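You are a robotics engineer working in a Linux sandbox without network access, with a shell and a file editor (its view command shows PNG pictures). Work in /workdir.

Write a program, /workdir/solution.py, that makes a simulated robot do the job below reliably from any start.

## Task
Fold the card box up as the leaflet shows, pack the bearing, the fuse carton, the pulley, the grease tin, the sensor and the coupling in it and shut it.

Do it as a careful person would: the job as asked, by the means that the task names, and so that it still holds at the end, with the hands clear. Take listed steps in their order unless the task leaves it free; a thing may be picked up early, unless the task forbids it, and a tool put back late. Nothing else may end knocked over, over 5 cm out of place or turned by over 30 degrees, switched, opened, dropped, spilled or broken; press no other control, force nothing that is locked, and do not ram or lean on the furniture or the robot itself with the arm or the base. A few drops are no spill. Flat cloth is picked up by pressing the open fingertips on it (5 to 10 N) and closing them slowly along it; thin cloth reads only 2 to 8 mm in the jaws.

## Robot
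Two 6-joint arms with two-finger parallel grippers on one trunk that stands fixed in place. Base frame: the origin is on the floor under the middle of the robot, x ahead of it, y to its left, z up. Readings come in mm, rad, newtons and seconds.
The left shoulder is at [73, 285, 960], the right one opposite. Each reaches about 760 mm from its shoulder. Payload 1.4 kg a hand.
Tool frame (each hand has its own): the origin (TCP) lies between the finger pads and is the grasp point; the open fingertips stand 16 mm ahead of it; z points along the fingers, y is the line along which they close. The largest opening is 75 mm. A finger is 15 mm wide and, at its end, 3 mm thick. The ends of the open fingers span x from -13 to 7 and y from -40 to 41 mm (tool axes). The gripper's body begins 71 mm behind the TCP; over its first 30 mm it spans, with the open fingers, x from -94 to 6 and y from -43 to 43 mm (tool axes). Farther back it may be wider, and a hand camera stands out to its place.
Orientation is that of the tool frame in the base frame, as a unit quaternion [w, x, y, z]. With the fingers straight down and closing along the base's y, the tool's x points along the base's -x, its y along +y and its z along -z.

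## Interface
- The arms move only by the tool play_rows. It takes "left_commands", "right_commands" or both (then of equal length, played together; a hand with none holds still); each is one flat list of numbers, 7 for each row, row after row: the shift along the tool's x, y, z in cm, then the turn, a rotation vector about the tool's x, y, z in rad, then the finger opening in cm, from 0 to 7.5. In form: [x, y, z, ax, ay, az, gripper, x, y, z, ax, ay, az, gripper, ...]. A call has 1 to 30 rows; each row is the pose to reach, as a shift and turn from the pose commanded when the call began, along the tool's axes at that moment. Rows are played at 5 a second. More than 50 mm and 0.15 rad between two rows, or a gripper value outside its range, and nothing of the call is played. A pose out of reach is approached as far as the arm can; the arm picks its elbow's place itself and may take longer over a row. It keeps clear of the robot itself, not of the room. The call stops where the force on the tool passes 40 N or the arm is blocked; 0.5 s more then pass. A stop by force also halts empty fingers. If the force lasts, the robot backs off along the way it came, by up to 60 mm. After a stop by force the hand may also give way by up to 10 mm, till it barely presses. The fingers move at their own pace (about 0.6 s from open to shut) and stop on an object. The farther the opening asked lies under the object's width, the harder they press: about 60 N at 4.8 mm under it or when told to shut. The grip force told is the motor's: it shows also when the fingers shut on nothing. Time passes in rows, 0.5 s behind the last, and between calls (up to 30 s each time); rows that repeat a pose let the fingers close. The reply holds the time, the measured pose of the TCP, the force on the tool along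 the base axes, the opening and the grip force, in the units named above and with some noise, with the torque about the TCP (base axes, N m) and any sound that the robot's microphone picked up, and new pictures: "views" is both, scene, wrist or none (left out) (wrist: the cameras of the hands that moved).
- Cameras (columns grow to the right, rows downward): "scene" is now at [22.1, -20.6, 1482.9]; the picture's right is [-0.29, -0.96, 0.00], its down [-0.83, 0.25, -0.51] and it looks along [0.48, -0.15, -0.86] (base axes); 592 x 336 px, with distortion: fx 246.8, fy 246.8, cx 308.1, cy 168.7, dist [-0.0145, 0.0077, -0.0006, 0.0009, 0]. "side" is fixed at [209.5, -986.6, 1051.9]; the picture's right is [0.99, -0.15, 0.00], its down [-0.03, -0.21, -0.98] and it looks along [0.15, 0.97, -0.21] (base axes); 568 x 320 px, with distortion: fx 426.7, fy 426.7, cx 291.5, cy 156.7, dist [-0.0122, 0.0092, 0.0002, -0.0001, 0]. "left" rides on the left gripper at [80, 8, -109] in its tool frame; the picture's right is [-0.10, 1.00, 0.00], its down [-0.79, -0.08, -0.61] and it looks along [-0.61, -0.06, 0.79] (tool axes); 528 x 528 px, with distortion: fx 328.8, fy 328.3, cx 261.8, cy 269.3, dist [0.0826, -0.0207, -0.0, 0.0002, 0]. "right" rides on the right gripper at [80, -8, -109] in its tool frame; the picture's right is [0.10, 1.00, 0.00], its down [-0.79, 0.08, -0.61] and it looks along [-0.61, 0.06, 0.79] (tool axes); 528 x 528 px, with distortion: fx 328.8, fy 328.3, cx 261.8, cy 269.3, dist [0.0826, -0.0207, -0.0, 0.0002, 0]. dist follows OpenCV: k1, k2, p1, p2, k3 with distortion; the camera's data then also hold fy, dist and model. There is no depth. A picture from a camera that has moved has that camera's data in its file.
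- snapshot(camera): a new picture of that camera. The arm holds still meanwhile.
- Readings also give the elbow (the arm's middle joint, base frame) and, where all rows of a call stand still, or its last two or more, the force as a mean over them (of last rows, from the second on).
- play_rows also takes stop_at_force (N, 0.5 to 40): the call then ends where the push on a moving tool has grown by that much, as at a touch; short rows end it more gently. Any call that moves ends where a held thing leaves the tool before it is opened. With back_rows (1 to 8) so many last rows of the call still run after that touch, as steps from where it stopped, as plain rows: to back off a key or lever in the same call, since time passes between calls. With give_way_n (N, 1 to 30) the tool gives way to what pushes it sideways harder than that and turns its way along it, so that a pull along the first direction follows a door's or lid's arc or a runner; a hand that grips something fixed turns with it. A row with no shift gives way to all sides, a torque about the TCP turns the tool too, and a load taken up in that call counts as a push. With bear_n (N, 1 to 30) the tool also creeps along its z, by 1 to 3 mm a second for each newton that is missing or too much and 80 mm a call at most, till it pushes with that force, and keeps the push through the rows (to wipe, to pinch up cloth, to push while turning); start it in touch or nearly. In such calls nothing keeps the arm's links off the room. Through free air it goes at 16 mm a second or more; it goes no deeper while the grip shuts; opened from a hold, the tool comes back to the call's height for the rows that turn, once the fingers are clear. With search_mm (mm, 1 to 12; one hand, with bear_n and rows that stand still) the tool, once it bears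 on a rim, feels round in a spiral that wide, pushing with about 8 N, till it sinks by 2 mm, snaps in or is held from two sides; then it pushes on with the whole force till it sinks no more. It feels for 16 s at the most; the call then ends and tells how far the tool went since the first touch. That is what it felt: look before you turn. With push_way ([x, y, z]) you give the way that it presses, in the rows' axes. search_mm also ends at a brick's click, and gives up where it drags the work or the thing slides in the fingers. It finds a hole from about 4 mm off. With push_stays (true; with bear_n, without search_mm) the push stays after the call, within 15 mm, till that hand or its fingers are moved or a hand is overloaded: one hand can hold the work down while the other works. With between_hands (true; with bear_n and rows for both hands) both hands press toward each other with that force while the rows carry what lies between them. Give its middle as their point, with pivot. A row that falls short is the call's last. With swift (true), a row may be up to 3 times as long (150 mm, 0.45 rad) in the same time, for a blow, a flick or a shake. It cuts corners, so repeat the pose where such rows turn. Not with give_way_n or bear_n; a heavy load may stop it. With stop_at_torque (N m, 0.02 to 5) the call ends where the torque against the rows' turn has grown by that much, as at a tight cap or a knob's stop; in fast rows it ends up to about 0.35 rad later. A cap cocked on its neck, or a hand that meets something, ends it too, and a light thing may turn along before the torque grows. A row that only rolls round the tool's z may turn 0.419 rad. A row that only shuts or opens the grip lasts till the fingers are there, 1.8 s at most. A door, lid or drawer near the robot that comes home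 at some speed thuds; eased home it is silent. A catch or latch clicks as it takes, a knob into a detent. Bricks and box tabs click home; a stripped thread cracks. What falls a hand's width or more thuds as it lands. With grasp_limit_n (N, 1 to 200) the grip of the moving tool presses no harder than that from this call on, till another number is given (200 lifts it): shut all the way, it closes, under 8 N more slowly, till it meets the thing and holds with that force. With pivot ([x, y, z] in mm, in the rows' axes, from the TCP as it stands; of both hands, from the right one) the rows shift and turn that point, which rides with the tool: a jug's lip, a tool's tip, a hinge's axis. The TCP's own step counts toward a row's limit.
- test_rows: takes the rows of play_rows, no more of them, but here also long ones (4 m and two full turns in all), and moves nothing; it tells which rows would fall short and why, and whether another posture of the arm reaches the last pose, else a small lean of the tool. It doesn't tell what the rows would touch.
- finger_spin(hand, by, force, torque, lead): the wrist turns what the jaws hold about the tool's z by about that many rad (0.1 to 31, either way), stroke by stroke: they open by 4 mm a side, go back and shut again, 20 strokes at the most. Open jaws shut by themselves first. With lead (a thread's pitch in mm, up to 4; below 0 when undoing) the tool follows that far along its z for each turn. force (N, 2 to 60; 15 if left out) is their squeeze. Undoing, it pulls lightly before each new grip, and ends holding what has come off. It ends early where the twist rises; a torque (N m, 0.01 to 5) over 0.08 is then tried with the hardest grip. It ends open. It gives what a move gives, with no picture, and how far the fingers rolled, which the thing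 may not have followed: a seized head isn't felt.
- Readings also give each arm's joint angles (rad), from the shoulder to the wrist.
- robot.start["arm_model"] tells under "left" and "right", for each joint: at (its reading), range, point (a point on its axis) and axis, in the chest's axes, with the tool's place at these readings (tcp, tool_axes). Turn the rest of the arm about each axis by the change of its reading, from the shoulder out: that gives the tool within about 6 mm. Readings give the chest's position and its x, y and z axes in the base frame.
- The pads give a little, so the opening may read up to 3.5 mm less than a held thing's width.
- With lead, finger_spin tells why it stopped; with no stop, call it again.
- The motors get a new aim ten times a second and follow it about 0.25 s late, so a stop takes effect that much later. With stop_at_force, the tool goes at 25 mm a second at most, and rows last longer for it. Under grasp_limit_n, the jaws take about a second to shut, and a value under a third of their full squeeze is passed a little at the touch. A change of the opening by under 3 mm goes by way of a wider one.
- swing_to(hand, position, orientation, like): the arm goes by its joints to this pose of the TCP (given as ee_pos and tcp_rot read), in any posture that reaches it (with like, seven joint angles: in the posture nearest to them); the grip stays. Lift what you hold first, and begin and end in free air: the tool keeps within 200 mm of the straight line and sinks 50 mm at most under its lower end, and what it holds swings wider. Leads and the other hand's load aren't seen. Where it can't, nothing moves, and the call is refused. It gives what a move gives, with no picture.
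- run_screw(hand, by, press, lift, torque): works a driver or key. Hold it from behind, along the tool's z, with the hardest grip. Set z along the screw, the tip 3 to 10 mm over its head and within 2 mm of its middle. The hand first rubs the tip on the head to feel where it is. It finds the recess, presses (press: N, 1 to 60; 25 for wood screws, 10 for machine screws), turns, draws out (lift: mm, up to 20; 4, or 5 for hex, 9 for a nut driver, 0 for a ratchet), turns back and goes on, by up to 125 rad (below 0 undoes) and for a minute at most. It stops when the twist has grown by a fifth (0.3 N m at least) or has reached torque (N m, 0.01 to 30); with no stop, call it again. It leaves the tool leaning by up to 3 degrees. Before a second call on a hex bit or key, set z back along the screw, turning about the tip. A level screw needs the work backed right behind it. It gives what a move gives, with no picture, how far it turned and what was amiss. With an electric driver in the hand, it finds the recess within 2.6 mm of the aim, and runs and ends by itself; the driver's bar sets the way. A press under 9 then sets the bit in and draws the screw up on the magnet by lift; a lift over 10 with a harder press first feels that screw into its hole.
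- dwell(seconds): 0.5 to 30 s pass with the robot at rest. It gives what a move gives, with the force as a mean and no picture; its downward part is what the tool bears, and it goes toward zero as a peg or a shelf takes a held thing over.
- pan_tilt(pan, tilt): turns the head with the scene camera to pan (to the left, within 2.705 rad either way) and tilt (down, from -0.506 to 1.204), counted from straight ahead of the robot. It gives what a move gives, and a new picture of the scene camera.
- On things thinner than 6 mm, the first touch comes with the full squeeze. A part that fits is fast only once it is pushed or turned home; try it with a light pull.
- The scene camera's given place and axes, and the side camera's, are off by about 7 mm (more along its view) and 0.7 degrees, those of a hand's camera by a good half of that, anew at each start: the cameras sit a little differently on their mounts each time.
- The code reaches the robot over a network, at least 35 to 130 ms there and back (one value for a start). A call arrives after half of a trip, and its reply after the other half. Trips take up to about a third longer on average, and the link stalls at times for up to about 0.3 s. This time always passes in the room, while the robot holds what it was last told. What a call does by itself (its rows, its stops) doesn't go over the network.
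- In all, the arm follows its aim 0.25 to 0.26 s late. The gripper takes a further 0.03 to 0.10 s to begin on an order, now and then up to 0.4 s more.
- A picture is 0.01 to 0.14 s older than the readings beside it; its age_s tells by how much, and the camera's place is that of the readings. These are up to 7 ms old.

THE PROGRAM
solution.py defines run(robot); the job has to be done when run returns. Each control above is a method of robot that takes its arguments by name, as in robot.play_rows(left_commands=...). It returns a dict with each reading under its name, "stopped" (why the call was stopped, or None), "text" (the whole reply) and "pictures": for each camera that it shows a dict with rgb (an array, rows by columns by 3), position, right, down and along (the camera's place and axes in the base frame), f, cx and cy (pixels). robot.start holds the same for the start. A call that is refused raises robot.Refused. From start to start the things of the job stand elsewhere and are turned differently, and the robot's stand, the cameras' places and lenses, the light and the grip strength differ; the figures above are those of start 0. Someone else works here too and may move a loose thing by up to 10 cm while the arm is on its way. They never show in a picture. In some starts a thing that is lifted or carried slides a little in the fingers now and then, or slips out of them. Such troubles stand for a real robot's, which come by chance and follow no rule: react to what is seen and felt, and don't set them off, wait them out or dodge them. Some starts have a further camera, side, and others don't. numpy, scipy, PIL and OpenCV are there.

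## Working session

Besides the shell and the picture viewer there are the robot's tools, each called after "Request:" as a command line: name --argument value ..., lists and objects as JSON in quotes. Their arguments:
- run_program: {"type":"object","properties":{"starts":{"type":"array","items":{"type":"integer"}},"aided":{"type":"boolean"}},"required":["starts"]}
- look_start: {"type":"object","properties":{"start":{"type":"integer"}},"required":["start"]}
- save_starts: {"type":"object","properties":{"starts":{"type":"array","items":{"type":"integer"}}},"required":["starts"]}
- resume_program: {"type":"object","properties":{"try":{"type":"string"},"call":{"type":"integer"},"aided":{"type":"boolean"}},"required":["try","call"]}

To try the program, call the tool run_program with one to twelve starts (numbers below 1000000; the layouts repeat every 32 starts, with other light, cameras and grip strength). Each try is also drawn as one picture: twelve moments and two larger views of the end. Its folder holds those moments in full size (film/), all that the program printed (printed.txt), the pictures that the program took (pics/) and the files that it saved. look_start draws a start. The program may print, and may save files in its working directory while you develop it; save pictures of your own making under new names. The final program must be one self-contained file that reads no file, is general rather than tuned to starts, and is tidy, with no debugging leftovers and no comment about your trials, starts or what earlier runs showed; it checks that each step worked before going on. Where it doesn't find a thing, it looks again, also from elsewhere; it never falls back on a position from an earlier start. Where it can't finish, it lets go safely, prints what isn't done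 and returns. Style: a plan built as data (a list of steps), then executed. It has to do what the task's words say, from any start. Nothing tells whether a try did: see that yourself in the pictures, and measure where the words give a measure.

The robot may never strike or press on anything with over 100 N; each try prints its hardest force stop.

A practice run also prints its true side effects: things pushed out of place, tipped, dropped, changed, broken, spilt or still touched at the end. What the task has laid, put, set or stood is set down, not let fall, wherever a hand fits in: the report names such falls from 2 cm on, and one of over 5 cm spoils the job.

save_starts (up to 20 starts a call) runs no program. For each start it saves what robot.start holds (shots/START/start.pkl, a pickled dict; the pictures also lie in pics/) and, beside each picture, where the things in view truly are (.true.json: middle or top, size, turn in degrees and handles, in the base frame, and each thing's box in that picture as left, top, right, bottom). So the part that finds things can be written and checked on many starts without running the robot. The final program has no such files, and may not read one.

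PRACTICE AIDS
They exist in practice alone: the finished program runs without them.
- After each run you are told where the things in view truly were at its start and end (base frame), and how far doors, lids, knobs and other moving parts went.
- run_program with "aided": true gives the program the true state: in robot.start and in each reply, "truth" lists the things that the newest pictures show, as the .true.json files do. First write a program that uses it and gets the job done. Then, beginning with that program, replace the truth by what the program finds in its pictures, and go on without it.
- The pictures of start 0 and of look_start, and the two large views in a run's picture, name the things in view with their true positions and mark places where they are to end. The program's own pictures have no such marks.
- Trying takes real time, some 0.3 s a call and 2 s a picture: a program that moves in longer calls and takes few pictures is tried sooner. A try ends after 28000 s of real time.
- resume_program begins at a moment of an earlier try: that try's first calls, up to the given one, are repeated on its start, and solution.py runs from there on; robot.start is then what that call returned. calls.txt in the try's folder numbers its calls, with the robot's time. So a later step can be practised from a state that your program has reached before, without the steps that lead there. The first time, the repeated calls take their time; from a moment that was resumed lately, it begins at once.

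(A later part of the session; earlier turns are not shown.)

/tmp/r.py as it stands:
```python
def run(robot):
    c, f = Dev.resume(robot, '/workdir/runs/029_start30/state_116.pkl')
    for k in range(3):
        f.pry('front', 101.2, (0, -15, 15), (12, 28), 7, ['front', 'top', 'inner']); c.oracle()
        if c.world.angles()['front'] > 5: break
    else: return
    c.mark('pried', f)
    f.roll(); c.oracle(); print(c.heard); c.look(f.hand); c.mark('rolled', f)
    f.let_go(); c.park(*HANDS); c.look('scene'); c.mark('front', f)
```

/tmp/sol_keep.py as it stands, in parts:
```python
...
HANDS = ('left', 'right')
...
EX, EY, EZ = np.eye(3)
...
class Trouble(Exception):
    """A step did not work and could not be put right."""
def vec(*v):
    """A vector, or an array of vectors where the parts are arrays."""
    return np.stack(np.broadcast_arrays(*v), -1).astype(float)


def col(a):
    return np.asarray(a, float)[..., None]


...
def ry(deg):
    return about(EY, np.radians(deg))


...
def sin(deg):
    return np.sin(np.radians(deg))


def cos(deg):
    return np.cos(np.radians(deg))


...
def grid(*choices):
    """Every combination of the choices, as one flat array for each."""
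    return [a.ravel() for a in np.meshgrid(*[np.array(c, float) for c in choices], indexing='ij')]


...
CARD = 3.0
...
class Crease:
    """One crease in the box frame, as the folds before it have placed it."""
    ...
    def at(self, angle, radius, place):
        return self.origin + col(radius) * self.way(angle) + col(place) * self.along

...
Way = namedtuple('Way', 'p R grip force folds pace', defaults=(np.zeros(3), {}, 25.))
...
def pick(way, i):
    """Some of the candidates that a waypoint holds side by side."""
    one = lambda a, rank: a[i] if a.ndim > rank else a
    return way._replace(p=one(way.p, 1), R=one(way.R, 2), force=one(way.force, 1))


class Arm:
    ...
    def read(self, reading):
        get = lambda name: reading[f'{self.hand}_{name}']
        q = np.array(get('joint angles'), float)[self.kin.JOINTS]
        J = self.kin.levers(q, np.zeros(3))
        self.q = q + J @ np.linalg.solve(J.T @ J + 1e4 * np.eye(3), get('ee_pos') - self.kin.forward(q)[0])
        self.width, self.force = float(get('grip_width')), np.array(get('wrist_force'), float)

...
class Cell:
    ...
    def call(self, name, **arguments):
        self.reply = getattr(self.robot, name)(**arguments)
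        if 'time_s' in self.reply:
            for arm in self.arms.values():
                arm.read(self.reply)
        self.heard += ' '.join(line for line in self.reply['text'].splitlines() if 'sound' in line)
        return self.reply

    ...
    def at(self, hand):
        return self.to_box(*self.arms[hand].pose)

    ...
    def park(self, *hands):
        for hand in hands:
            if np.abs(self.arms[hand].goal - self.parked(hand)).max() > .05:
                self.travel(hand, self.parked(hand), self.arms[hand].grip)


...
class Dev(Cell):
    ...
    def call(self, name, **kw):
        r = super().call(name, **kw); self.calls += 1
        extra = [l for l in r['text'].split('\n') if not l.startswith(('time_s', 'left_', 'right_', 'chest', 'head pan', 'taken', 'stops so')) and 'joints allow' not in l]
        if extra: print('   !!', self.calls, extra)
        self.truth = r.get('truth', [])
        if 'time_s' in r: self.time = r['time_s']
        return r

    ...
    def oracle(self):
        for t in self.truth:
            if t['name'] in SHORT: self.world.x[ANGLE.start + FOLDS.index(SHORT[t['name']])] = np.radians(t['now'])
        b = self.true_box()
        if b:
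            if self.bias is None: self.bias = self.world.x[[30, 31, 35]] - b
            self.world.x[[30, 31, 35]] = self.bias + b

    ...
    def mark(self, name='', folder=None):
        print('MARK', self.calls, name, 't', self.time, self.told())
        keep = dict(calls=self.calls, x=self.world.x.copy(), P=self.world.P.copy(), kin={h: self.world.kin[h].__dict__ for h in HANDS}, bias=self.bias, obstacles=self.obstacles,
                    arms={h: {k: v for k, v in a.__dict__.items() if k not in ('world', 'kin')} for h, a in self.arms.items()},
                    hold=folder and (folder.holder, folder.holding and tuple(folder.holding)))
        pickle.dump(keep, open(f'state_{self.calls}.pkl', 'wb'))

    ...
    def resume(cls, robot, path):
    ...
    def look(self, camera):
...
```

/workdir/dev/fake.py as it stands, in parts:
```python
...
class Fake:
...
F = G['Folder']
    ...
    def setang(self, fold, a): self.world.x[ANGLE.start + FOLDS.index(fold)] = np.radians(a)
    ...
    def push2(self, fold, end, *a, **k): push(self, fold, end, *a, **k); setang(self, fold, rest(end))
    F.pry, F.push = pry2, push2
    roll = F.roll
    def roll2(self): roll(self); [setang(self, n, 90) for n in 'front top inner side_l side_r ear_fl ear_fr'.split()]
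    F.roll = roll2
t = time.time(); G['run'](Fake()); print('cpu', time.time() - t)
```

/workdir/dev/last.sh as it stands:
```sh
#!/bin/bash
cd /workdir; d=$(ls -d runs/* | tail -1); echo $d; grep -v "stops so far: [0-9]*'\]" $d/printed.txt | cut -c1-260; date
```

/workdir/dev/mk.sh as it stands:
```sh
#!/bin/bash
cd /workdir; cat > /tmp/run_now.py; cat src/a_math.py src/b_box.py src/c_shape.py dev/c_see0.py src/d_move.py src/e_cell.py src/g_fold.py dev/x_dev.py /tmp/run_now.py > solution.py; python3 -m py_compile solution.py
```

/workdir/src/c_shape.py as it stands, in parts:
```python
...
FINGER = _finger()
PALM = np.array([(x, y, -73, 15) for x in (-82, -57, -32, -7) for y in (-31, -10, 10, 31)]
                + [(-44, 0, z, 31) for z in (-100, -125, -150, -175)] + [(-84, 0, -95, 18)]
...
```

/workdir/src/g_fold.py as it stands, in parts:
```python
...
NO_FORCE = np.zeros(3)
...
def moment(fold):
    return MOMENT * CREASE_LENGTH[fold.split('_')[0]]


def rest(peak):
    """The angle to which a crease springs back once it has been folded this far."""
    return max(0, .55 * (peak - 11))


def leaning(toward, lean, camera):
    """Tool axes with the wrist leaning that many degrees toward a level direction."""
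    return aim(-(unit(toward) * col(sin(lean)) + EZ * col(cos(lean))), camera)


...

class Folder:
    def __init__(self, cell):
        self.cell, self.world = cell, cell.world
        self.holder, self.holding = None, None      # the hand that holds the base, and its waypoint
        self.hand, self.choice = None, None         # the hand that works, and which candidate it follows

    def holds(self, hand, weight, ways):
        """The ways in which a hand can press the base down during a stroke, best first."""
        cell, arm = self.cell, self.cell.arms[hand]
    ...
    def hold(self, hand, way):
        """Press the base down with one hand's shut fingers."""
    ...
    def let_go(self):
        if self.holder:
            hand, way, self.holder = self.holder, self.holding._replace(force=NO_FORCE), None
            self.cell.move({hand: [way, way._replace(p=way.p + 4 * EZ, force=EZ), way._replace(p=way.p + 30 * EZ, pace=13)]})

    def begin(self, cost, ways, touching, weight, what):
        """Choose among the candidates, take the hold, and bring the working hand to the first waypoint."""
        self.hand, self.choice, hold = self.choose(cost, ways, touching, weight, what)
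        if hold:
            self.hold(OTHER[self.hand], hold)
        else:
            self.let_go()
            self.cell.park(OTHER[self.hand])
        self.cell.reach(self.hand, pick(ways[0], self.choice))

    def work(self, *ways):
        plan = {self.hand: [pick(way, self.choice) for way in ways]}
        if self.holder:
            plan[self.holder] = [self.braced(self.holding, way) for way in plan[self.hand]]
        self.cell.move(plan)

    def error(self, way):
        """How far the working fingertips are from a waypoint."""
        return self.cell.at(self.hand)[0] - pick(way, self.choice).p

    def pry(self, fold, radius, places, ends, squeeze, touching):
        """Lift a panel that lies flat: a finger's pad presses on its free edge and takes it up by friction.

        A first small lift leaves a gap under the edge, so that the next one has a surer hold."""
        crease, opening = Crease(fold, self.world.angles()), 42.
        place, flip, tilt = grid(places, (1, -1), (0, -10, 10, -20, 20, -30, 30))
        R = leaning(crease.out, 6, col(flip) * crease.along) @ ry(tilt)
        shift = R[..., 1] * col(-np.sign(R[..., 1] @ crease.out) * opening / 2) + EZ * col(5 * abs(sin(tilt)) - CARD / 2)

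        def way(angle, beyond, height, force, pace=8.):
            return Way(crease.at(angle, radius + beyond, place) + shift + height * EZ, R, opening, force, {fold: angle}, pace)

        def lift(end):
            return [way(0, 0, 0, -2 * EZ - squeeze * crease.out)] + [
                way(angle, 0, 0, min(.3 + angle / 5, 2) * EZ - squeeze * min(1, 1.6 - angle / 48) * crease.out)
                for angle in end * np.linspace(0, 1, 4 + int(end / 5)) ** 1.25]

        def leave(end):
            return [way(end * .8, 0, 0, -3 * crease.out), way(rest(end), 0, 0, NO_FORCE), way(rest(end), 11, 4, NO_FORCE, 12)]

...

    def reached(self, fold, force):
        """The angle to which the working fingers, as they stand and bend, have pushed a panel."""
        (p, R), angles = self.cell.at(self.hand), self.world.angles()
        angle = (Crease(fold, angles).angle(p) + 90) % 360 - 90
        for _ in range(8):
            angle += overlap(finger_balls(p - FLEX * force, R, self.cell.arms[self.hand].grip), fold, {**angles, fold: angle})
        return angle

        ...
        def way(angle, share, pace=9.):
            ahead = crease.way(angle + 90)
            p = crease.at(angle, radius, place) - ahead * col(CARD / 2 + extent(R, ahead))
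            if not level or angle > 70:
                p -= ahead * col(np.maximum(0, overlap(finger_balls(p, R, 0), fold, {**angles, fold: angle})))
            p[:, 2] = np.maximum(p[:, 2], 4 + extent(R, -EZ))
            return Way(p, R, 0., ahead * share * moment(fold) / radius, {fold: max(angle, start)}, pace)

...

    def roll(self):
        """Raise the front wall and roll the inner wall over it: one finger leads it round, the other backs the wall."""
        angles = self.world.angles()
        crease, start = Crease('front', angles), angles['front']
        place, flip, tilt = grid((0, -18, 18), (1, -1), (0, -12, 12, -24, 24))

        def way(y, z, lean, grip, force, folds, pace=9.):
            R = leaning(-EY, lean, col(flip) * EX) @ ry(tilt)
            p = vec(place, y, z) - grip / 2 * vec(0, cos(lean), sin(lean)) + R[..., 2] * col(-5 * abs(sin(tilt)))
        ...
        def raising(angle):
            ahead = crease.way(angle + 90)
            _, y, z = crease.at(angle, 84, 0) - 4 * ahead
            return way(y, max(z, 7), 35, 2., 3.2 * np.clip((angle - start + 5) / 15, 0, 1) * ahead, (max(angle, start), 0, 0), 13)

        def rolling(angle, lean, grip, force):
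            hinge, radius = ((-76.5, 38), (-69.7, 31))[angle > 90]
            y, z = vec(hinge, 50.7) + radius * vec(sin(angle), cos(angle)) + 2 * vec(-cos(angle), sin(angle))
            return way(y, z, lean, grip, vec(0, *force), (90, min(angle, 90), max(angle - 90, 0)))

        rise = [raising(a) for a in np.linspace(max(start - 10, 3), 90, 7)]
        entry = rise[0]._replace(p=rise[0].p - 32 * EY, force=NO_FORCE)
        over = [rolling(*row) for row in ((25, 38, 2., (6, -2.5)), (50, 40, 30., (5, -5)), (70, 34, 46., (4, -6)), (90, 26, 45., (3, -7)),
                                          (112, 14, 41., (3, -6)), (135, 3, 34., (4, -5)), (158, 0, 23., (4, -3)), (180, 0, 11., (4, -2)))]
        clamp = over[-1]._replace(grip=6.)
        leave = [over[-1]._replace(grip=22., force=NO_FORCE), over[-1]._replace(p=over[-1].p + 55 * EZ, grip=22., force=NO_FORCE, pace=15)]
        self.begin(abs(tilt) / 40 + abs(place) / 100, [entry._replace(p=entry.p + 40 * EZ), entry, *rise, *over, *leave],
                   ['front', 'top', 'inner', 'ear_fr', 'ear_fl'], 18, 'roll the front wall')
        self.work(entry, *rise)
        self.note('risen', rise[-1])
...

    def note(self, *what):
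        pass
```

```bash
cd /workdir && python3 - <<'EOF'
s = open('src/g_fold.py').read()
s = s.replace("""                way(angle, 0, 0, min(.3 + angle / 5, 2) * EZ - squeeze * min(1, 1.6 - angle / 48) * crease.out)
                for angle in end * np.linspace(0, 1, 4 + int(end / 5)) ** 1.25]""",
"""                way(angle, 0, -np.clip(angle / 3 - 8, 0, 13), np.interp(angle, (0, 9, 40, 80), (.3, 2, 2, 0)) * EZ
                    - np.interp(angle, (29, 60), (squeeze, 1.25 * moment(fold) / radius)) * crease.out, 8 + angle / 8)
                for angle in end * np.linspace(0, 1, 4 + int(min(end, 50) / 5)) ** 1.5]""")
s = s.replace("return [way(end * .8, 0, 0, -3 * crease.out), way(rest(end), 0, 0, NO_FORCE), way(rest(end), 11, 4, NO_FORCE, 12)]",
              "return [way(end * .75, 0, -end / 9, -2 * crease.out, 15), way(rest(end), 0, 0, NO_FORCE, 15), way(rest(end), 9, 6, NO_FORCE, 15)]")
s = s.replace("""            _, y, z = crease.at(angle, 84, 0) - 4 * ahead
            return way(y, max(z, 7), 35, 2., 3.2 * np.clip((angle - start + 5) / 15, 0, 1) * ahead, (max(angle, start), 0, 0), 13)
""", """            lean = np.interp(angle, (45, 90), (6, 30))
            _, y, z = crease.at(angle, 101, 0) - 17 * vec(0, -sin(lean), cos(lean)) - 6 * EY if angle + lean < 90 else crease.at(angle, 84, 0) - 4 * ahead
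            return way(y, z, lean, 2., 3.2 * np.clip((angle - start + 5) / 15, 0, 1) * ahead, (max(angle, start), 0, 0), 13)
""")
s = s.replace("np.linspace(max(start - 10, 3), 90, 7)]", "np.linspace(start - 4, 90, 7)]")
s = s.replace("rise[0].p - 32 * EY", "rise[0].p - 5 * EY")
open('src/g_fold.py', 'w').write(s)
EOF
sed -i 's/(12, 28), 7/(12, 88), 7/; s/> 5: break/> 25: break/' /tmp/r.py
dev/mk.sh < /tmp/r.py && timeout 250 python3 -u dev/fake.py 30 2>&1 | grep -v '^ [0-9]' | head
```

```text
> lift the front: right cost 1.15 p [  15 -165    5] z [-50   9 -86] x [ 87   5 -50] hold [-36  22   4] [ 31   5 -95] [-51 -83 -21] 12.4s
MARK 126 pried t 26.1 {}
> roll the front wall: right cost 0.78 p [  19 -161   49] z [-41  10 -91] x [ 91   4 -40] hold [-54  22   5] [ 41  21 -89] [-48 -78 -41] 3.6s

MARK 144 rolled t 48.6 {}
MARK 148 front t 57.3 {}
cpu 17.146459102630615
```

Request:
resume_program --try "029_start30" --call 116 --aided true

```text
start 30: the program ran to its end; ended at 435 s after 32 calls; force stops 0; side effects: none; picture: runs/030_start30/film.png
truly, at the start (base frame, mm): card box middle [422.0, 59.0, 741.0], turned -92.0 degrees; bearing middle [550.0, -186.0, 752.0], turned 177.0 degrees; card box inside top [424.0, 59.0, 743.0], turned -92.0 degrees; fuse carton middle [461.0, -174.0, 753.0], turned 168.0 degrees; pulley middle [539.0, -265.0, 754.0], turned 172.0 degrees; grease tin middle [450.0, -253.0, 753.0], turned -176.0 degrees; sensor middle [524.0, -344.0, 753.0], turned 175.0 degrees; coupling middle [439.0, -332.0, 755.0], turned 172.0 degrees; card box inner wall middle [265.0, 65.0, 741.0], turned to 0.0 degrees (shut 90.0, open 0.0); card box wall top middle [293.0, 64.0, 741.0], turned to -0.0 degrees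 (shut 90.0, open 0.0); card box front wall middle [321.0, 63.0, 741.0], turned to -0.0 degrees (shut 90.0, open 0.0); card box right front ear middle [316.0, -53.0, 741.0], turned to -0.0 degrees (shut 90.0, open 0.0); card box right side middle [418.0, -57.0, 741.0], turned to 0.0 degrees (shut 90.0, open 0.0); card box left front ear middle [323.0, 179.0, 741.0], turned to -0.0 degrees (shut 90.0, open 0.0); spares tray middle [495.0, -259.0, 746.0], turned 172.0 degrees; card box left side middle [426.0, 176.0, 741.0], turned to 0.0 degrees (shut 90.0, open 0.0)
truly, at the end (base frame, mm): card box middle [446.0, 60.0, 742.0], turned -90.0 degrees; bearing middle [550.0, -186.0, 752.0], turned 177.0 degrees; card box inside top [447.0, 60.0, 743.0], turned -90.0 degrees; fuse carton middle [461.0, -174.0, 753.0], turned 168.0 degrees; pulley middle [539.0, -265.0, 754.0], turned 172.0 degrees; grease tin middle [450.0, -253.0, 753.0], turned -176.0 degrees; sensor middle [524.0, -344.0, 753.0], turned 175.0 degrees; coupling middle [439.0, -332.0, 755.0], turned 172.0 degrees; spares tray middle [495.0, -259.0, 746.0], turned 172.0 degrees; card box left front ear middle [373.0, 135.0, 776.0], turned to 91.1 degrees (shut 90.0, open 0.0); card box left side middle [446.0, 161.0, 764.0], turned to 64.9 degrees (shut 90.0, open 0.0); card box inner wall middle [355.0, 60.0, 818.0], turned to 1.4 degrees (shut 90.0, open 0.0); card box leaflet middle [645.0, 556.0, 873.0], turned -70.0 degrees
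truly, parts that move: card box inner wall turns from 90 (shut) to 0 (open) degrees: 0 at the start, 0 to 13.3 on the way, 1.4 at the end; card box wall top turns from 90 (shut) to 0 (open) degrees: -0 at the start, -0 to 55.1 on the way, 28.7 at the end; card box front wall turns from 90 (shut) to 0 (open) degrees: -0 at the start, -0 to 121.2 on the way, 80.4 at the end; card box right front ear turns from 90 (shut) to 0 (open) degrees: -0 at the start, -13 to 156.9 on the way, 91.1 at the end; card box right side turns from 90 (shut) to 0 (open) degrees: 0 at the start, 0 to 141 on the way, 60.3 at the end; card box left front ear turns from 90 (shut) to 0 (open) degrees: -0 at the start, -10.7 to 157.2 on the way, 91.1 at the end; card box left side turns from 90 (shut) to 0 (open) degrees: 0 at the start, 0 to 81.5 on the way, 64.9 at the end; card box left back ear turns from 90 (shut) to 0 (open) degrees: -10.7 at the start, -10.7 to 152.5 on the way, 79.8 at the end
.6 {inner: 10, side_l: 72, top: 13, ear_bl: 80, front: 97, ear_fr: 112, ear_fl: 115} box [422, 59, 741] -92 0
 133 over right at [ 19.7 -58.8  71.4] err [0.9 2.5 3. ] felt [-0.1  3.4 -4.8] w 30.0 {inner: 13, top: 25, side_l: 70, ear_bl: 80, front: 100, ear_fr: 126, ear_fl: 128} box [423, 59, 741] -92 0
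 134 over right at [ 21.2 -55.4  58.2] err [2.4 6.2 4. ] felt [-0.4  3.1 -6.8] w 46.8 {top: 40, inner: 13, side_l: 68, front: 102, ear_bl: 80, ear_fr: 137, ear_fl: 138} box [423, 59, 741] -91 0
 135 over right at [ 20.8 -53.9  52.3] err [1.9 5.6 7.8] felt [ -2.6   4.6 -11.5] w 45.6 {top: 50, inner: 13, side_l: 68, front: 103, ear_bl: 80, ear_fr: 142, ear_fl: 141, side_r: 69} box [423, 59, 741] -91 0
 136 over right at [ 20.7 -51.1  53.8] err [ 1.9  9.5 16. ] felt [ -4.9   5.5 -14.9] w 40.6 {top: 52, inner: 13, side_l: 69, front: 104, ear_bl: 80, ear_fr: 146, ear_fl: 147, side_r: 70} box [423, 59, 741] -91 0
 137 over right at [ 19.9 -45.2  50.3] err [ 1.1 18.2 19.2] felt [ -4.3   4.  -12.5] w 34.8 {top: 55, inner: 12, side_l: 61, front: 110, ear_bl: 80, ear_fl: 152, ear_fr: 152, side_r: 61} box [423, 59, 741] -91 0
 138 over right at [ 17.  -44.6  47.7] err [-1.8 23.1 23.1] felt [ -4.3   3.4 -11.1] w 23.3 {top: 54, inner: 8, side_l: 51, front: 117, ear_bl: 80, ear_fl: 156, ear_fr: 156} box [423, 59, 741] -91 0
 139 over right at [ 16.1 -44.8  47.8] err [-2.7 28.4 26.2] felt [ -4.8   3.1 -11.1] w 12.0 {top: 52, inner: 5, front: 121, side_l: 48, ear_bl: 80, ear_fl: 157, ear_fr: 157} box [423, 58, 741] -91 0
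 140 over right at [ 15.1 -47.2  47.9] err [-3.8 26.  26.3] felt [ -4.6   3.2 -10.8] w 6.2 {top: 52, inner: 5, front: 121, side_l: 47, ear_bl: 80, ear_fl: 157, ear_fr: 157} box [423, 58, 741] -91 0
 141 over right at [ 15.1 -47.   47.8] err [-3.8 26.2 26.2] felt [ -4.6   3.2 -10.7] w 6.2 {top: 52, inner: 5, front: 121, side_l: 47, ear_bl: 80, ear_fl: 157, ear_fr: 156} box [423, 59, 741] -91 0
 142 over right at [ 12.5 -48.5  47.8] err [-6.3 24.7 26.3] felt [-3.8 -0.7 -8.1] w 22.3 {top: 52, inner: 6, front: 121, side_l: 47, ear_bl: 80, ear_fl: 154, ear_fr: 154} box [423, 59, 741] -91 0
 143 over right at [ 23.4 -76.6  70.9] err [ 4.6 -3.4 -5.7] felt [ 0.  -0.3  2.1] w 22.1 {top: 29, side_l: 62, ear_bl: 80, front: 95, ear_fr: 108, ear_fl: 108} box [423, 59, 741] -91 0

MARK 144 rolled t 426.2 {top: 29, side_l: 62, ear_bl: 80, front: 95, ear_fr: 108, ear_fl: 108} box [423, 59, 741] -91 0
MARK 148 front t 435.4 {ear_fl: 91, side_l: 65} box [446, 60, 742] -90 0
```

```bash
cd /workdir && dev/last.sh
```

```text
runs/030_start30
> lift the front: right cost 1.15 p [  15 -165    5] z [-50   9 -86] x [ 87   5 -50] hold [-36  22   4] [ 31   5 -95] [-51 -83 -21] 12.7s
 120 pry right at [  14.7 -166.4    8.1] err [-0.3 -1.6  3.4] felt [-2.2  1.1 -7.9] w 42.5 {side_l: 73, ear_bl: 80, ear_fr: 77, ear_fl: 78} box [422, 59, 741] -92 0
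 121 pry right at [  19.6 -155.7   23.6] err [ 4.6 -1.1 -2.2] felt [-0.8  7.1  1.4] w 43.2 {inner: 3, top: 4, side_l: 73, ear_bl: 80, front: 5, ear_fr: 77, ear_fl: 78} box [422, 59, 741] -92 0
 122 left right at [  17.2 -165.2    9.7] err [  2.2 -10.6 -16. ] felt [-0.  -0.3  0.6] w 42.5 {side_l: 73, ear_bl: 80, ear_fr: 77, ear_fl: 78} box [422, 59, 741] -92 0
 123 pry right at [  14.6 -166.9    7.6] err [-0.4 -2.1  2.9] felt [-1.9  1.1 -7.5] w 42.5 {side_l: 73, ear_bl: 80, ear_fr: 77, ear_fl: 78} box [422, 59, 741] -92 0
 124 pry right at [ 13.5 -58.1  96.8] err [-1.5  1.   4. ] felt [ 0.   2.7 -1.1] w 42.7 {inner: 5, side_l: 73, top: 7, ear_bl: 80, front: 85, ear_fr: 88, ear_fl: 88} box [422, 59, 741] -92 0
 125 left right at [  14.3 -136.5   84.9] err [ -0.7 -77.3  -7.9] felt [ 0.1 -0.1  0.1] w 42.5 {side_l: 73, ear_bl: 80, front: 40, ear_fr: 77, ear_fl: 78} box [422, 59, 741] -92 0
MARK 126 pried t 398.4 {side_l: 73, ear_bl: 80, ear_fl: 78, front: 40, ear_fr: 77} box [422, 59, 741] -92 0
> roll the front wall: right cost 0.78 p [  19 -164   45] z [-41  10 -91] x [ 91   4 -40] hold [-54  22   5] [ 41  21 -89] [-48 -78 -41] 4.6s
 131 risen right at [ 19.  -77.8  90. ] err [0.2 4.5 3.4] felt [0.5 1.2 1.3] w 2.9 {inner: 4, side_l: 73, top: 5, ear_bl: 80, front: 91, ear_fr: 92, ear_fl: 92} box [422, 59, 741] -92 0
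 132 over right at [ 20.3 -63.   85.3] err [ 1.5  1.2 -1.6] felt [2.2 1.9 1.4] w 2.6 {inner: 10, side_l: 72, top: 13, ear_bl: 80, front: 97, ear_fr: 112, ear_fl: 115} box [422, 59, 741] -92 0
 133 over right at [ 19.7 -58.8  71.4] err [0.9 2.5 3. ] felt [-0.1  3.4 -4.8] w 30.0 {inner: 13, top: 25, side_l: 70, ear_bl: 80, front: 100, ear_fr: 126, ear_fl: 128} box [423, 59, 741] -92 0
 134 over right at [ 21.2 -55.4  58.2] err [2.4 6.2 4. ] felt [-0.4  3.1 -6.8] w 46.8 {top: 40, inner: 13, side_l: 68, front: 102, ear_bl: 80, ear_fr: 137, ear_fl: 138} box [423, 59, 741] -91 0
 135 over right at [ 20.8 -53.9  52.3] err [1.9 5.6 7.8] felt [ -2.6   4.6 -11.5] w 45.6 {top: 50, inner: 13, side_l: 68, front: 103, ear_bl: 80, ear_fr: 142, ear_fl: 141, side_r: 69} box [423, 59, 741] -91 0
 136 over right at [ 20.7 -51.1  53.8] err [ 1.9  9.5 16. ] felt [ -4.9   5.5 -14.9] w 40.6 {top: 52, inner: 13, side_l: 69, front: 104, ear_bl: 80, ear_fr: 146, ear_fl: 147, side_r: 70} box [423, 59, 741] -91 0
 137 over right at [ 19.9 -45.2  50.3] err [ 1.1 18.2 19.2] felt [ -4.3   4.  -12.5] w 34.8 {top: 55, inner: 12, side_l: 61, front: 110, ear_bl: 80, ear_fl: 152, ear_fr: 152, side_r: 61} box [423, 59, 741] -91 0
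 138 over right at [ 17.  -44.6  47.7] err [-1.8 23.1 23.1] felt [ -4.3   3.4 -11.1] w 23.3 {top: 54, inner: 8, side_l: 51, front: 117, ear_bl: 80, ear_fl: 156, ear_fr: 156} box [423, 59, 741] -91 0
 139 over right at [ 16.1 -44.8  47.8] err [-2.7 28.4 26.2] felt [ -4.8   3.1 -11.1] w 12.0 {top: 52, inner: 5, front: 121, side_l: 48, ear_bl: 80, ear_fl: 157, ear_fr: 157} box [423, 58, 741] -91 0
 140 over right at [ 15.1 -47.2  47.9] err [-3.8 26.  26.3] felt [ -4.6   3.2 -10.8] w 6.2 {top: 52, inner: 5, front: 121, side_l: 47, ear_bl: 80, ear_fl: 157, ear_fr: 157} box [423, 58, 741] -91 0
 141 over right at [ 15.1 -47.   47.8] err [-3.8 26.2 26.2] felt [ -4.6   3.2 -10.7] w 6.2 {top: 52, inner: 5, front: 121, side_l: 47, ear_bl: 80, ear_fl: 157, ear_fr: 156} box [423, 59, 741] -91 0
 142 over right at [ 12.5 -48.5  47.8] err [-6.3 24.7 26.3] felt [-3.8 -0.7 -8.1] w 22.3 {top: 52, inner: 6, front: 121, side_l: 47, ear_bl: 80, ear_fl: 154, ear_fr: 154} box [423, 59, 741] -91 0
 143 over right at [ 23.4 -76.6  70.9] err [ 4.6 -3.4 -5.7] felt [ 0.  -0.3  2.1] w 22.1 {top: 29, side_l: 62, ear_bl: 80, front: 95, ear_fr: 108, ear_fl: 108} box [423, 59, 741] -91 0

MARK 144 rolled t 426.2 {top: 29, side_l: 62, ear_bl: 80, front: 95, ear_fr: 108, ear_fl: 108} box [423, 59, 741] -91 0
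MARK 148 front t 435.4 {ear_fl: 91, side_l: 65} box [446, 60, 742] -90 0
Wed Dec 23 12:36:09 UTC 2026
```

```bash
cd /workdir && python3 - <<'EOF'
s = open('src/g_fold.py').read()
a = s.index("    def roll(self):"); b = s.index("    def note(self")
s = s[:a] + '''    def curl(self, away=30, low=10, wait=8):
        """Raise the front wall by its flap, pinch the flap, and carry it back down so that the wall top is creased."""
        crease, opening = Crease('front', self.world.angles()), 42.
        place, flip, tilt = grid((0, -12, 12), (1, -1), (0, -10, 10, -20, 20, -30, 30))
        radius, squeeze, fold = 101.2, 7, 'front'
        axes = lambda lean: leaning(-EY, lean, col(flip) * EX) @ ry(tilt)
        R = axes(6)
        shift = R[..., 1] * col(-np.sign(R[..., 1] @ crease.out) * opening / 2) + EZ * col(5 * abs(sin(tilt)) - CARD / 2)

        def way(angle, beyond, height, force, pace=8.):
            return Way(crease.at(angle, radius + beyond, place) + shift + height * EZ, R, opening, force, {fold: angle}, pace)

        def lift(end):
            return [way(0, 0, 0, -2 * EZ - squeeze * crease.out)] + [
                way(angle, 0, -np.clip(angle / 3 - 8, 0, 13), np.interp(angle, (0, 9, 40, 80), (.3, 2, 2, 0)) * EZ
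                    - np.interp(angle, (29, 60), (squeeze, 1.25 * moment(fold) / radius)) * crease.out, 8 + angle / 8)
                for angle in end * np.linspace(0, 1, 4 + int(min(end, 50) / 5)) ** 1.5]

        def pinch(angle, lean, grip, push, up=17., pace=9.):
            flap = 90 - lean
            p = crease.at(angle, 49.2, place) + up * crease.way(flap)
            return Way(p, axes(lean), grip, push * crease.way(angle + 90), {fold: angle, 'top': flap - angle}, pace)

        down = [way(0, 8, 5, NO_FORCE, 12), way(0, 8, 0, NO_FORCE, 2), way(0, 8, 0, -1.5 * EZ), way(0, 8, 0, -4 * EZ)]
        engage = [way(0, 0, 0, -4 * EZ - push * crease.out, 4) for push in (2, squeeze, squeeze)]
        above = way(0, 12, 30, NO_FORCE, 15)
        grasp = [pinch(78, 8, 12., 2.5), pinch(78, 8, 0., 2.5), pinch(78, 8, 0., 2.5)]
        carry = [pinch(angle, lean, 0., push) for angle, lean, push in ((60, -2, -4), (40, -away / 2, -6), (low + 12, -away * .8, -7), (low, -away, -8))]
        back = [pinch(25, -away * .7, 0., -3), pinch(45, -20, 0., 1)]
        leave = [pinch(40, -12, 24., 0), pinch(40, -12, 24., 0, 70, 15)]
        self.begin(abs(tilt) / 30 + abs(place) / 100, [above, *down, *engage, *lift(80), *grasp, *carry, *back, *leave],
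                   ['front', 'top', 'inner'], 20, 'raise the front wall')
        for ways in down, engage + lift(80), grasp, *[[w] for w in carry]:
            self.work(*ways)
            self.note('curl', ways[-1])
        self.cell.call('dwell', seconds=wait)
        for ways in back, leave:
            self.work(*ways)
            self.note('curl', ways[-1])

    def roll(self):
        """Push the front wall upright with one finger, and roll the inner wall over it with the other."""
        angles = self.world.angles()
        crease, start, top = Crease('front', angles), angles['front'], angles['top']
        place, flip, tilt = grid((0, -12, 12), (1, -1), (0, -12, 12, -24, 24))

        def way(y, z, lean, grip, force, folds, pace=9.):
            R = leaning(-EY, lean, col(flip) * EX) @ ry(tilt)
            p = vec(place, y, z) + grip / 2 * vec(0, cos(lean), sin(lean)) + R[..., 2] * col(-5 * abs(sin(tilt)))
            return Way(p, R, grip, force, dict(zip(('front', 'top', 'inner'), folds)), pace)

        def raising(angle):
            lean = np.interp(angle, (30, 86), (8, 26))
            corner = crease.at(angle, 49.2, 0) - CARD / 2 * crease.way(angle + 90)
            _, y, z = corner - 13 * crease.way(min(angle, 90 - lean) if angle + lean > 90 else 90 - lean) if angle + lean < 90 else corner - 13 * crease.way(angle)
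            return way(y, z, lean, 75., 5 * np.clip((angle - start + 5) / 35, 0, 1) * crease.way(max(angle, 60) + 90), (max(angle, start), top, 0))

        def rolling(angle, z, force):
            hinge, radius = ((-76.5, 38), (-69.7, 31))[angle > 90]
            dy, dz = vec(hinge, 50.7) + radius * vec(sin(angle), cos(angle)) + 1.5 * vec(-cos(angle), sin(angle)) - (-79.5, z)
            return way(-79.5, z, np.degrees(np.arctan2(dz, dy)), np.hypot(dy, dz), vec(0, *force), (87, min(angle, 90), max(angle - 90, 0)))

        rise = [raising(a) for a in np.linspace(start - 8, 86, 6)]
        entry = rise[0]._replace(p=rise[0].p - 5 * EY, force=NO_FORCE)
        reach = [way(-80, 38, 42, grip, vec(0, 5, 0), (87, top, 0)) for grip in (75., 54.)]
        over = [rolling(*row) for row in ((75, 36, (4, -3)), (90, 34, (3, -6)), (112, 31, (3, -6)), (135, 27, (3.5, -5)), (158, 22, (4, -3)), (180, 19, (4, -2)))]
        clamp = over[-1]._replace(grip=6.)
        leave = [over[-1]._replace(grip=24., force=NO_FORCE), over[-1]._replace(p=over[-1].p + 75 * EZ, grip=24., force=NO_FORCE, pace=15)]
        self.begin(abs(tilt) / 40 + abs(place) / 100, [entry._replace(p=entry.p + 80 * EZ), entry, *rise, *reach, *over, *leave],
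                   ['front', 'top', 'inner', 'ear_fr', 'ear_fl'], 18, 'roll the front wall')
        self.work(entry, *rise)
        self.note('risen', rise[-1])
        for w in reach + over + [clamp, clamp] + leave:
            self.work(w)
            self.note('over', w)

''' + s[b:]
open('src/g_fold.py', 'w').write(s)
s = open('dev/fake.py').read()
s = s.replace("    F.roll = roll2", """    F.roll = roll2
    curl = F.curl
    def curl2(self, *a, **k): curl(self, *a, **k); setang(self, 'front', 30); setang(self, 'top', 60)
    F.curl = curl2""")
open('dev/fake.py', 'w').write(s)
EOF
cat > /tmp/r.py <<'EOF'
def run(robot):
    c, f = Dev.resume(robot, '/workdir/runs/029_start30/state_116.pkl')
    f.curl(); c.oracle()
    c.mark('curled', f)
    if c.world.angles()['top'] < 40: return
    f.roll(); c.oracle(); print(c.heard); c.look(f.hand); c.mark('rolled', f)
    f.let_go(); c.park(*HANDS); c.look('scene'); c.mark('front', f)
EOF
dev/mk.sh < /tmp/r.py && timeout 250 python3 -u dev/fake.py 30 2>&1 | grep -v '^ [0-9]' | head
```

```text
> raise the front wall: right cost 1.00 p [   0 -165    5] z [-50   9 -86] x [ 87   5 -50] hold [-54  22   5] [ 41  21 -89] [-48 -78 -41] 10.1s
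MARK 129 curled t 26.2 {}
left {'ik0': 15, '1:side_r:finger': 3, '1:inner:body': 6, '2:inner:body': 3} ok 3 holds 79
right {'ik0': 19, 'ik13': 1, 'ik17': 1, '1:inner:body': 3, '2:inner:body': 3} ok 3 holds 132
Traceback (most recent call last):
  File "/workdir/dev/fake.py", line 33, in <module>
    t = time.time(); G['run'](Fake()); print('cpu', time.time() - t)
                     ~~~~~~~~^^^^^^^^
  File "/workdir/solution.py", line 1202, in run
    f.roll(); c.oracle(); print(c.heard); c.look(f.hand); c.mark('rolled', f)
```

```bash
cd /workdir && python3 - <<'EOF'
s = open('src/g_fold.py').read()
s = s.replace("""            _, y, z = corner - 13 * crease.way(min(angle, 90 - lean) if angle + lean > 90 else 90 - lean) if angle + lean < 90 else corner - 13 * crease.way(angle)
""", """            _, y, z = corner - np.interp(angle, (30, 70), (6, 13)) * crease.way(max(angle, 90 - lean))
""")
s = s.replace("grid((0, -12, 12), (1, -1), (0, -12, 12, -24, 24))", "grid((0, -12, 12), (1, -1), (0, -10, 10, -20, 20, -30, 30))")
s = s.replace("""            p = vec(place, y, z) + grip / 2 * vec(0, cos(lean), sin(lean)) + R[..., 2] * col(-5 * abs(sin(tilt)))
            return Way(p, R, grip, force, dict(zip(('front', 'top', 'inner'), folds)), pace)""", """            p = vec(place, y, z) + grip / 2 * vec(0, cos(lean), sin(lean))
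            return Way(p, R, grip, force, dict(zip(('front', 'top', 'inner'), folds)), pace)""")
open('src/g_fold.py', 'w').write(s)
s = open('src/c_shape.py').read()
s = s.replace("(x, y, -73, 15) for x in (-82, -57, -32, -7) for y in (-31, -10, 10, 31)", "(x, y, -81, 15) for x in (-82, -57, -32, -7) for y in (-31, -10, 10, 31)")
open('src/c_shape.py', 'w').write(s)
EOF
dev/mk.sh < /tmp/r.py && timeout 250 python3 -u dev/fake.py 30 2>&1 | grep -v '^ [0-9]' | head -6
```

```text
> raise the front wall: right cost 1.00 p [   0 -165    5] z [-50   9 -86] x [ 87   5 -50] hold [-18  22   5] [ 47  -7 -88] [-51 -83 -21] 9.9s
MARK 129 curled t 26.0 {}
> roll the front wall: right cost 0.75 p [  0 -85  18] z [-50  12 -86] x [ 87   7 -50] hold [-18  22   5] [ 47  -7 -88] [-51 -83 -21] 4.1s

MARK 145 rolled t 45.6 {}
MARK 149 front t 53.9 {}
```

Request:
resume_program --try "029_start30" --call 116 --aided true

```text
start 30: the program ran to its end; ended at 404 s after 13 calls; force stops 0; side effects: spares is still touched; picture: runs/031_start30/film.png
truly, at the start (base frame, mm): card box middle [422.0, 59.0, 741.0], turned -92.0 degrees; bearing middle [550.0, -186.0, 752.0], turned 177.0 degrees; card box inside top [424.0, 59.0, 743.0], turned -92.0 degrees; fuse carton middle [461.0, -174.0, 753.0], turned 168.0 degrees; pulley middle [539.0, -265.0, 754.0], turned 172.0 degrees; grease tin middle [450.0, -253.0, 753.0], turned -176.0 degrees; sensor middle [524.0, -344.0, 753.0], turned 175.0 degrees; coupling middle [439.0, -332.0, 755.0], turned 172.0 degrees; card box inner wall middle [265.0, 65.0, 741.0], turned to 0.0 degrees (shut 90.0, open 0.0); card box wall top middle [293.0, 64.0, 741.0], turned to -0.0 degrees (shut 90.0, open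 0.0); card box front wall middle [321.0, 63.0, 741.0], turned to -0.0 degrees (shut 90.0, open 0.0); card box right front ear middle [316.0, -53.0, 741.0], turned to -0.0 degrees (shut 90.0, open 0.0); card box right side middle [418.0, -57.0, 741.0], turned to 0.0 degrees (shut 90.0, open 0.0); card box left front ear middle [323.0, 179.0, 741.0], turned to -0.0 degrees (shut 90.0, open 0.0); spares tray middle [495.0, -259.0, 746.0], turned 172.0 degrees; card box left side middle [426.0, 176.0, 741.0], turned to 0.0 degrees (shut 90.0, open 0.0)
truly, at the end (base frame, mm): card box middle [422.0, 59.0, 741.0], turned -92.0 degrees; bearing middle [550.0, -186.0, 752.0], turned 177.0 degrees; card box inside top [424.0, 59.0, 743.0], turned -92.0 degrees; fuse carton middle [461.0, -174.0, 753.0], turned 168.0 degrees; grease tin middle [450.0, -253.0, 753.0], turned -176.0 degrees; sensor middle [524.0, -344.0, 753.0], turned 175.0 degrees; coupling middle [439.0, -332.0, 755.0], turned 172.0 degrees; card box left back ear middle [502.0, 129.0, 773.0], turned to 80.0 degrees (shut 90.0, open 0.0); card box left side middle [425.0, 158.0, 765.0], turned to 72.7 degrees (shut 90.0, open 0.0); card box back wall middle [523.0, 56.0, 741.0], turned to 0.1 degrees (shut 90.0, open 0.0); card box right front ear middle [340.0, -8.0, 772.0], turned to 76.7 degrees (shut 90.0, open 0.0); card box front wall middle [321.0, 62.0, 742.0], turned to 0.6 degrees (shut 90.0, open 0.0); card box left front ear middle [345.0, 133.0, 773.0], turned to 78.3 degrees (shut 90.0, open 0.0); card box right back ear middle [499.0, -15.0, 771.0], turned to 77.6 degrees (shut 90.0, open 0.0); card box wall top middle [293.0, 63.0, 742.0], turned to -0.6 degrees (shut 90.0, open 0.0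); card box inner wall middle [266.0, 64.0, 742.0], turned to -0.7 degrees (shut 90.0, open 0.0)
truly, parts that move: card box inner wall turns from 90 (shut) to 0 (open) degrees: 0 at the start, -0.8 to 0 on the way, -0.7 at the end; card box wall top turns from 90 (shut) to 0 (open) degrees: -0 at the start, -0.7 to -0 on the way, -0.6 at the end; card box front wall turns from 90 (shut) to 0 (open) degrees: -0 at the start, -0 to 0.8 on the way, 0.6 at the end; card box right front ear turns from 90 (shut) to 0 (open) degrees: -0 at the start, -0 to 92.9 on the way, 76.7 at the end; card box right side turns from 90 (shut) to 0 (open) degrees: 0 at the start, 0 to 75.2 on the way, 75.2 at the end; card box left front ear turns from 90 (shut) to 0 (open) degrees: -0 at the start, -0 to 78.4 on the way, 78.3 at the end; card box left side turns from 90 (shut) to 0 (open) degrees: 0 at the start, 0 to 72.7 on the way, 72.7 at the end; card box left back ear turns from 90 (shut) to 0 (open) degrees: 80 at the start, 80 to 80 on the way, 80 at the end
> raise the front wall: right cost 1.00 p [   0 -165    5] z [-50   9 -86] x [ 87   5 -50] hold [-18  22   5] [ 47  -7 -88] [-51 -83 -21] 10.1s
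 120 curl right at [  -0.  -166.3    8.2] err [-0.  -1.5  3.5] felt [-2.3  1.1 -7.9] w 42.5 {ear_bl: 80, side_l: 73, ear_fr: 77, ear_br: 78} box [422, 59, 741] -92 0
 121 curl right at [ -0.8 -53.6  97.3] err [-0.8 19.6  6. ] felt [ 0.5 -0.3  0.7] w 42.5 {ear_bl: 80, side_l: 73, ear_fr: 77, ear_fl: 78, ear_br: 78, side_r: 75} box [422, 59, 741] -92 0
 122 curl right at [ -3.4 -71.1  73.7] err [-3.4 18.   7.2] felt [-0.1  0.1 -0.1] w 0.0 {ear_bl: 80, side_l: 73, ear_fr: 77, ear_fl: 78, ear_br: 78} box [422, 59, 741] -92 0
 123 curl right at [  12.5 -130.1   48. ] err [ 12.5 -29.6 -13.1] felt [0.4 0.  0.6] w 0.0 {ear_bl: 80, ear_fr: 77, side_l: 73, ear_fl: 78} box [422, 59, 741] -92 0
 124 curl right at [  21.8 -143.7   33.9] err [ 21.8 -33.9 -15.7] felt [0.1 0.1 0.4] w 0.0 {ear_bl: 80, ear_fr: 77, side_l: 73, ear_br: 78} box [422, 59, 741] -92 0
 125 curl right at [  23.  -136.6   14.4] err [ 23.  -21.4 -21.1] felt [ 0.2 -0.1  0.6] w 0.0 {ear_fr: 77, ear_bl: 80, side_l: 73, ear_fl: 78} box [422, 59, 741] -92 0
 126 curl right at [  11.4 -126.4    6.8] err [ 11.4 -10.  -18. ] felt [ 1.3  0.3 -1. ] w 0.0 {ear_fr: 92, ear_bl: 80, side_l: 73, ear_fl: 78} box [422, 59, 741] -92 0
 128 curl right at [  -1.4 -104.3   53.7] err [-1.4  1.2  1.4] felt [0.3 0.6 1.3] w 0.0 {ear_bl: 80, ear_fr: 77, side_l: 73, ear_fl: 78} box [422, 59, 741] -92 0
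 129 curl right at [   1.1 -100.1   98.2] err [ 1.1 -0.5 -3.4] felt [0.4 0.1 0.5] w 23.8 {ear_bl: 80, side_l: 73, ear_fr: 77, ear_fl: 78, ear_br: 78} box [422, 59, 741] -92 0
MARK 129 curled t 404.3 {ear_bl: 80, side_l: 73, ear_fr: 77, ear_fl: 78, ear_br: 78} box [422, 59, 741] -92 0
```

```bash
cd /workdir && dev/last.sh | head -14
```

```text
runs/031_start30
> raise the front wall: right cost 1.00 p [   0 -165    5] z [-50   9 -86] x [ 87   5 -50] hold [-18  22   5] [ 47  -7 -88] [-51 -83 -21] 10.1s
 120 curl right at [  -0.  -166.3    8.2] err [-0.  -1.5  3.5] felt [-2.3  1.1 -7.9] w 42.5 {ear_bl: 80, side_l: 73, ear_fr: 77, ear_br: 78} box [422, 59, 741] -92 0
 121 curl right at [ -0.8 -53.6  97.3] err [-0.8 19.6  6. ] felt [ 0.5 -0.3  0.7] w 42.5 {ear_bl: 80, side_l: 73, ear_fr: 77, ear_fl: 78, ear_br: 78, side_r: 75} box [422, 59, 741] -92 0
 122 curl right at [ -3.4 -71.1  73.7] err [-3.4 18.   7.2] felt [-0.1  0.1 -0.1] w 0.0 {ear_bl: 80, side_l: 73, ear_fr: 77, ear_fl: 78, ear_br: 78} box [422, 59, 741] -92 0
 123 curl right at [  12.5 -130.1   48. ] err [ 12.5 -29.6 -13.1] felt [0.4 0.  0.6] w 0.0 {ear_bl: 80, ear_fr: 77, side_l: 73, ear_fl: 78} box [422, 59, 741] -92 0
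 124 curl right at [  21.8 -143.7   33.9] err [ 21.8 -33.9 -15.7] felt [0.1 0.1 0.4] w 0.0 {ear_bl: 80, ear_fr: 77, side_l: 73, ear_br: 78} box [422, 59, 741] -92 0
 125 curl right at [  23.  -136.6   14.4] err [ 23.  -21.4 -21.1] felt [ 0.2 -0.1  0.6] w 0.0 {ear_fr: 77, ear_bl: 80, side_l: 73, ear_fl: 78} box [422, 59, 741] -92 0
 126 curl right at [  11.4 -126.4    6.8] err [ 11.4 -10.  -18. ] felt [ 1.3  0.3 -1. ] w 0.0 {ear_fr: 92, ear_bl: 80, side_l: 73, ear_fl: 78} box [422, 59, 741] -92 0
 128 curl right at [  -1.4 -104.3   53.7] err [-1.4  1.2  1.4] felt [0.3 0.6 1.3] w 0.0 {ear_bl: 80, ear_fr: 77, side_l: 73, ear_fl: 78} box [422, 59, 741] -92 0
 129 curl right at [   1.1 -100.1   98.2] err [ 1.1 -0.5 -3.4] felt [0.4 0.1 0.5] w 23.8 {ear_bl: 80, side_l: 73, ear_fr: 77, ear_fl: 78, ear_br: 78} box [422, 59, 741] -92 0
MARK 129 curled t 404.3 {ear_bl: 80, side_l: 73, ear_fr: 77, ear_fl: 78, ear_br: 78} box [422, 59, 741] -92 0
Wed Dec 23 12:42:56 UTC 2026
```

```bash
cd /workdir && python3 - <<'EOF'
s = open('src/g_fold.py').read()
a = s.index("    def pry(self, fold"); b = s.index("    def reached(self")
s = s[:a] + '''    def pry(self, edge, squeeze, end, sequel, touching, what):
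        """Lift a panel by its free edge: a finger's pad presses on the edge and takes it up by friction.

        A panel that lies flat gets a small lift first, which leaves a gap under the edge for a surer hold."""
        start = self.world.angles()[edge.fold]
        flat, out = edge.radius * sin(start) < 9, edge.crease.out
        first = np.degrees(14 / edge.radius)
        lift = lambda end: [edge.lifting(angle, squeeze) for angle in start + (end - start) * np.linspace(0, 1, 4 + int(min(end, 50) / 5)) ** 1.5]
        if flat:
            start = 0
            down = [edge.way(0, 8, 7, NO_FORCE, 12), edge.way(0, 8, 0, NO_FORCE, 2.3), edge.way(0, 8, 0, -2 * EZ), edge.way(0, 8, 0, -5 * EZ)]
            engage = [edge.way(0, 0, 0, -5 * EZ - push * out, 4) for push in (2, squeeze, squeeze)]
            engage.append(edge.way(0, 0, 0, -2 * EZ - squeeze * out))
        else:
            down, engage = [edge.way(start, 7 / cos(min(start, 60)), -9, NO_FORCE, 12)], []
        above = down[0]._replace(p=down[0].p + 30 * EZ, pace=15)
        self.begin(edge.cost, [above, *down, *engage, *lift(end), *sequel], touching, 20, what)
        for attempt in range(7):
            self.work(*down)
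            if flat:
                self.feel_table(down[-1], 5)
            ways = lift(first if flat and attempt % 2 == 0 else end)
            self.work(*engage, *ways[:8])
            self.note('pry', ways[:8][-1])
            if self.error(ways[:8][-1]) @ out < -18:
                over = edge.way(first, -30, 25, NO_FORCE, 15)
                self.work(over, above._replace(p=above.p + 10 * EZ), above)
            elif len(ways) < 8:
                self.cell.call('dwell', seconds=3 + attempt)
                self.work(edge.way(first * .6, 0, 0, -3 * out), edge.way(0, 0, 2, NO_FORCE), down[0])
            else:
                return self.work(*ways[8:])
        raise Trouble(f'the edge keeps slipping when I {what}')

    def feel_table(self, way, force):
        """Lower the stroke till the fingertips bear on the table, and take the height found for its level."""
        for _ in range(4):
            self.note('table', way)
            error = self.error(way)[2]
            if error > -2.2:
                break
            self.shift[2] += error - 1
            self.work(way, way)
        self.shift[2] += error + 1

''' + s[b:]
s = s.replace('''        self.cell.reach(self.hand, pick(ways[0], self.choice))

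    def work(self, *ways):
        plan = {self.hand: [pick(way, self.choice) for way in ways]}''', '''        self.shift = np.zeros(3)
        self.cell.reach(self.hand, pick(ways[0], self.choice))

    def work(self, *ways):
        plan = {self.hand: [pick(way._replace(p=way.p + self.shift), self.choice) for way in ways]}''')
s = s.replace("- pick(way, self.choice).p\n", "- pick(way, self.choice).p - self.shift\n")
s = s.replace("class Folder:", '''class Edge:
    """Waypoints for an open gripper that straddles a panel's free edge, with its outer pad on that edge."""

    def __init__(self, fold, angles, radius, places):
        self.fold, self.crease, self.radius = fold, Crease(fold, angles), radius
        self.place, self.flip, self.first, self.last = grid(places, (1, -1), (0, -10, 10, -20, 20), (0, -10, 10, -20, 20, -30, 30))
        self.cost = abs(self.first) / 15 + abs(self.last - self.first) / 90 + abs(self.place - places[0]) / 100

    def axes(self, lean, share=1.):
        return leaning(self.crease.out, lean, col(self.flip) * self.crease.along) @ ry(self.first + share * (self.last - self.first))

    def pad(self, tip, lean, opening, force, folds, pace=9., share=1.):
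        """The waypoint that puts the outer pad's tip at a point."""
        return Way(tip + opening / 2 * self.crease.way(180 - lean), self.axes(lean, share), opening, force, folds, pace)

    def way(self, angle, beyond, height, force, pace=8.):
        tip = self.crease.at(angle, self.radius + beyond, self.place) + EZ * col(height - CARD / 2 + 5 * abs(sin(self.first)))
        return self.pad(tip, 8, 48., force, {self.fold: angle}, pace, np.clip((angle - 25) / 50, 0, 1))

    def lifting(self, angle, squeeze):
        force = np.interp(angle, (0, 9, 40, 80), (.3, 2, 2, 0)) * EZ \\
            - np.interp(angle, (29, 60), (squeeze, 1.25 * moment(self.fold) / self.radius)) * self.crease.out
        return self.way(angle, 0, -np.clip(angle / 3 - 8, 0, 13), force, 8 + angle / 8)


class Folder:''')
a = s.index("    def curl(self"); b = s.index("    def roll(self")
s = s[:a] + '''    def curl(self, away=30, low=10, wait=8):
        """Raise the front wall by its flap, pinch the flap, and carry it back down so that the wall top is creased."""
        edge = Edge('front', self.world.angles(), 101.2, (0, -15, 15))
        crease = edge.crease

        def pinch(angle, lean, grip, push, up=17., pace=9.):
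            p = crease.at(angle, 49.2, edge.place) + up * crease.way(90 - lean)
            return Way(p, edge.axes(lean), grip, push * crease.way(angle + 90), {'front': angle, 'top': 90 - lean - angle}, pace)

        grasp = [pinch(78, 8, 12., 2.5), pinch(78, 8, 0., 2.5), pinch(78, 8, 0., 2.5)]
        carry = [pinch(angle, lean, 0., push) for angle, lean, push in ((60, -2, -4), (40, -away / 2, -6), (low + 12, -away * .8, -7), (low, -away, -8))]
        back = [pinch(25, -away * .7, 0., -3), pinch(45, -20, 0., 1)]
        leave = [pinch(40, -12, 24., 0), pinch(40, -12, 24., 0, 70, 15)]
        self.pry(edge, 9, 80, grasp + carry + back + leave, ['front', 'top', 'inner'], 'raise the front wall')
        for ways in grasp, *[[w] for w in carry]:
            self.work(*ways)
            self.note('curl', ways[-1])
        self.cell.call('dwell', seconds=wait)
        for ways in back, leave:
            self.work(*ways)
            self.note('curl', ways[-1])

''' + s[b:]
open('src/g_fold.py', 'w').write(s)
s = open('dev/fake.py').read()
s = s.replace("F.pry, F.push = pry2, push2", "F.push = push2")
open('dev/fake.py', 'w').write(s)
EOF
dev/mk.sh < /tmp/r.py && timeout 250 python3 -u dev/fake.py 30 2>&1 | grep -v '^ [0-9]' | head -6
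```

```text
> raise the front wall: right cost 1.44 p [   0 -162    5] z [-34  13 -93] x [ 94   5 -34] hold [-54  22   5] [ 41  21 -89] [-48 -78 -41] 26.8s
MARK 134 curled t 33.8 {}
> roll the front wall: right cost 0.87 p [ 12 -85  18] z [-50  12 -86] x [ 87   7 -50] hold [-54  22   5] [ 41  21 -89] [-48 -78 -41] 4.0s

MARK 150 rolled t 53.0 {}
MARK 154 front t 61.7 {}
```

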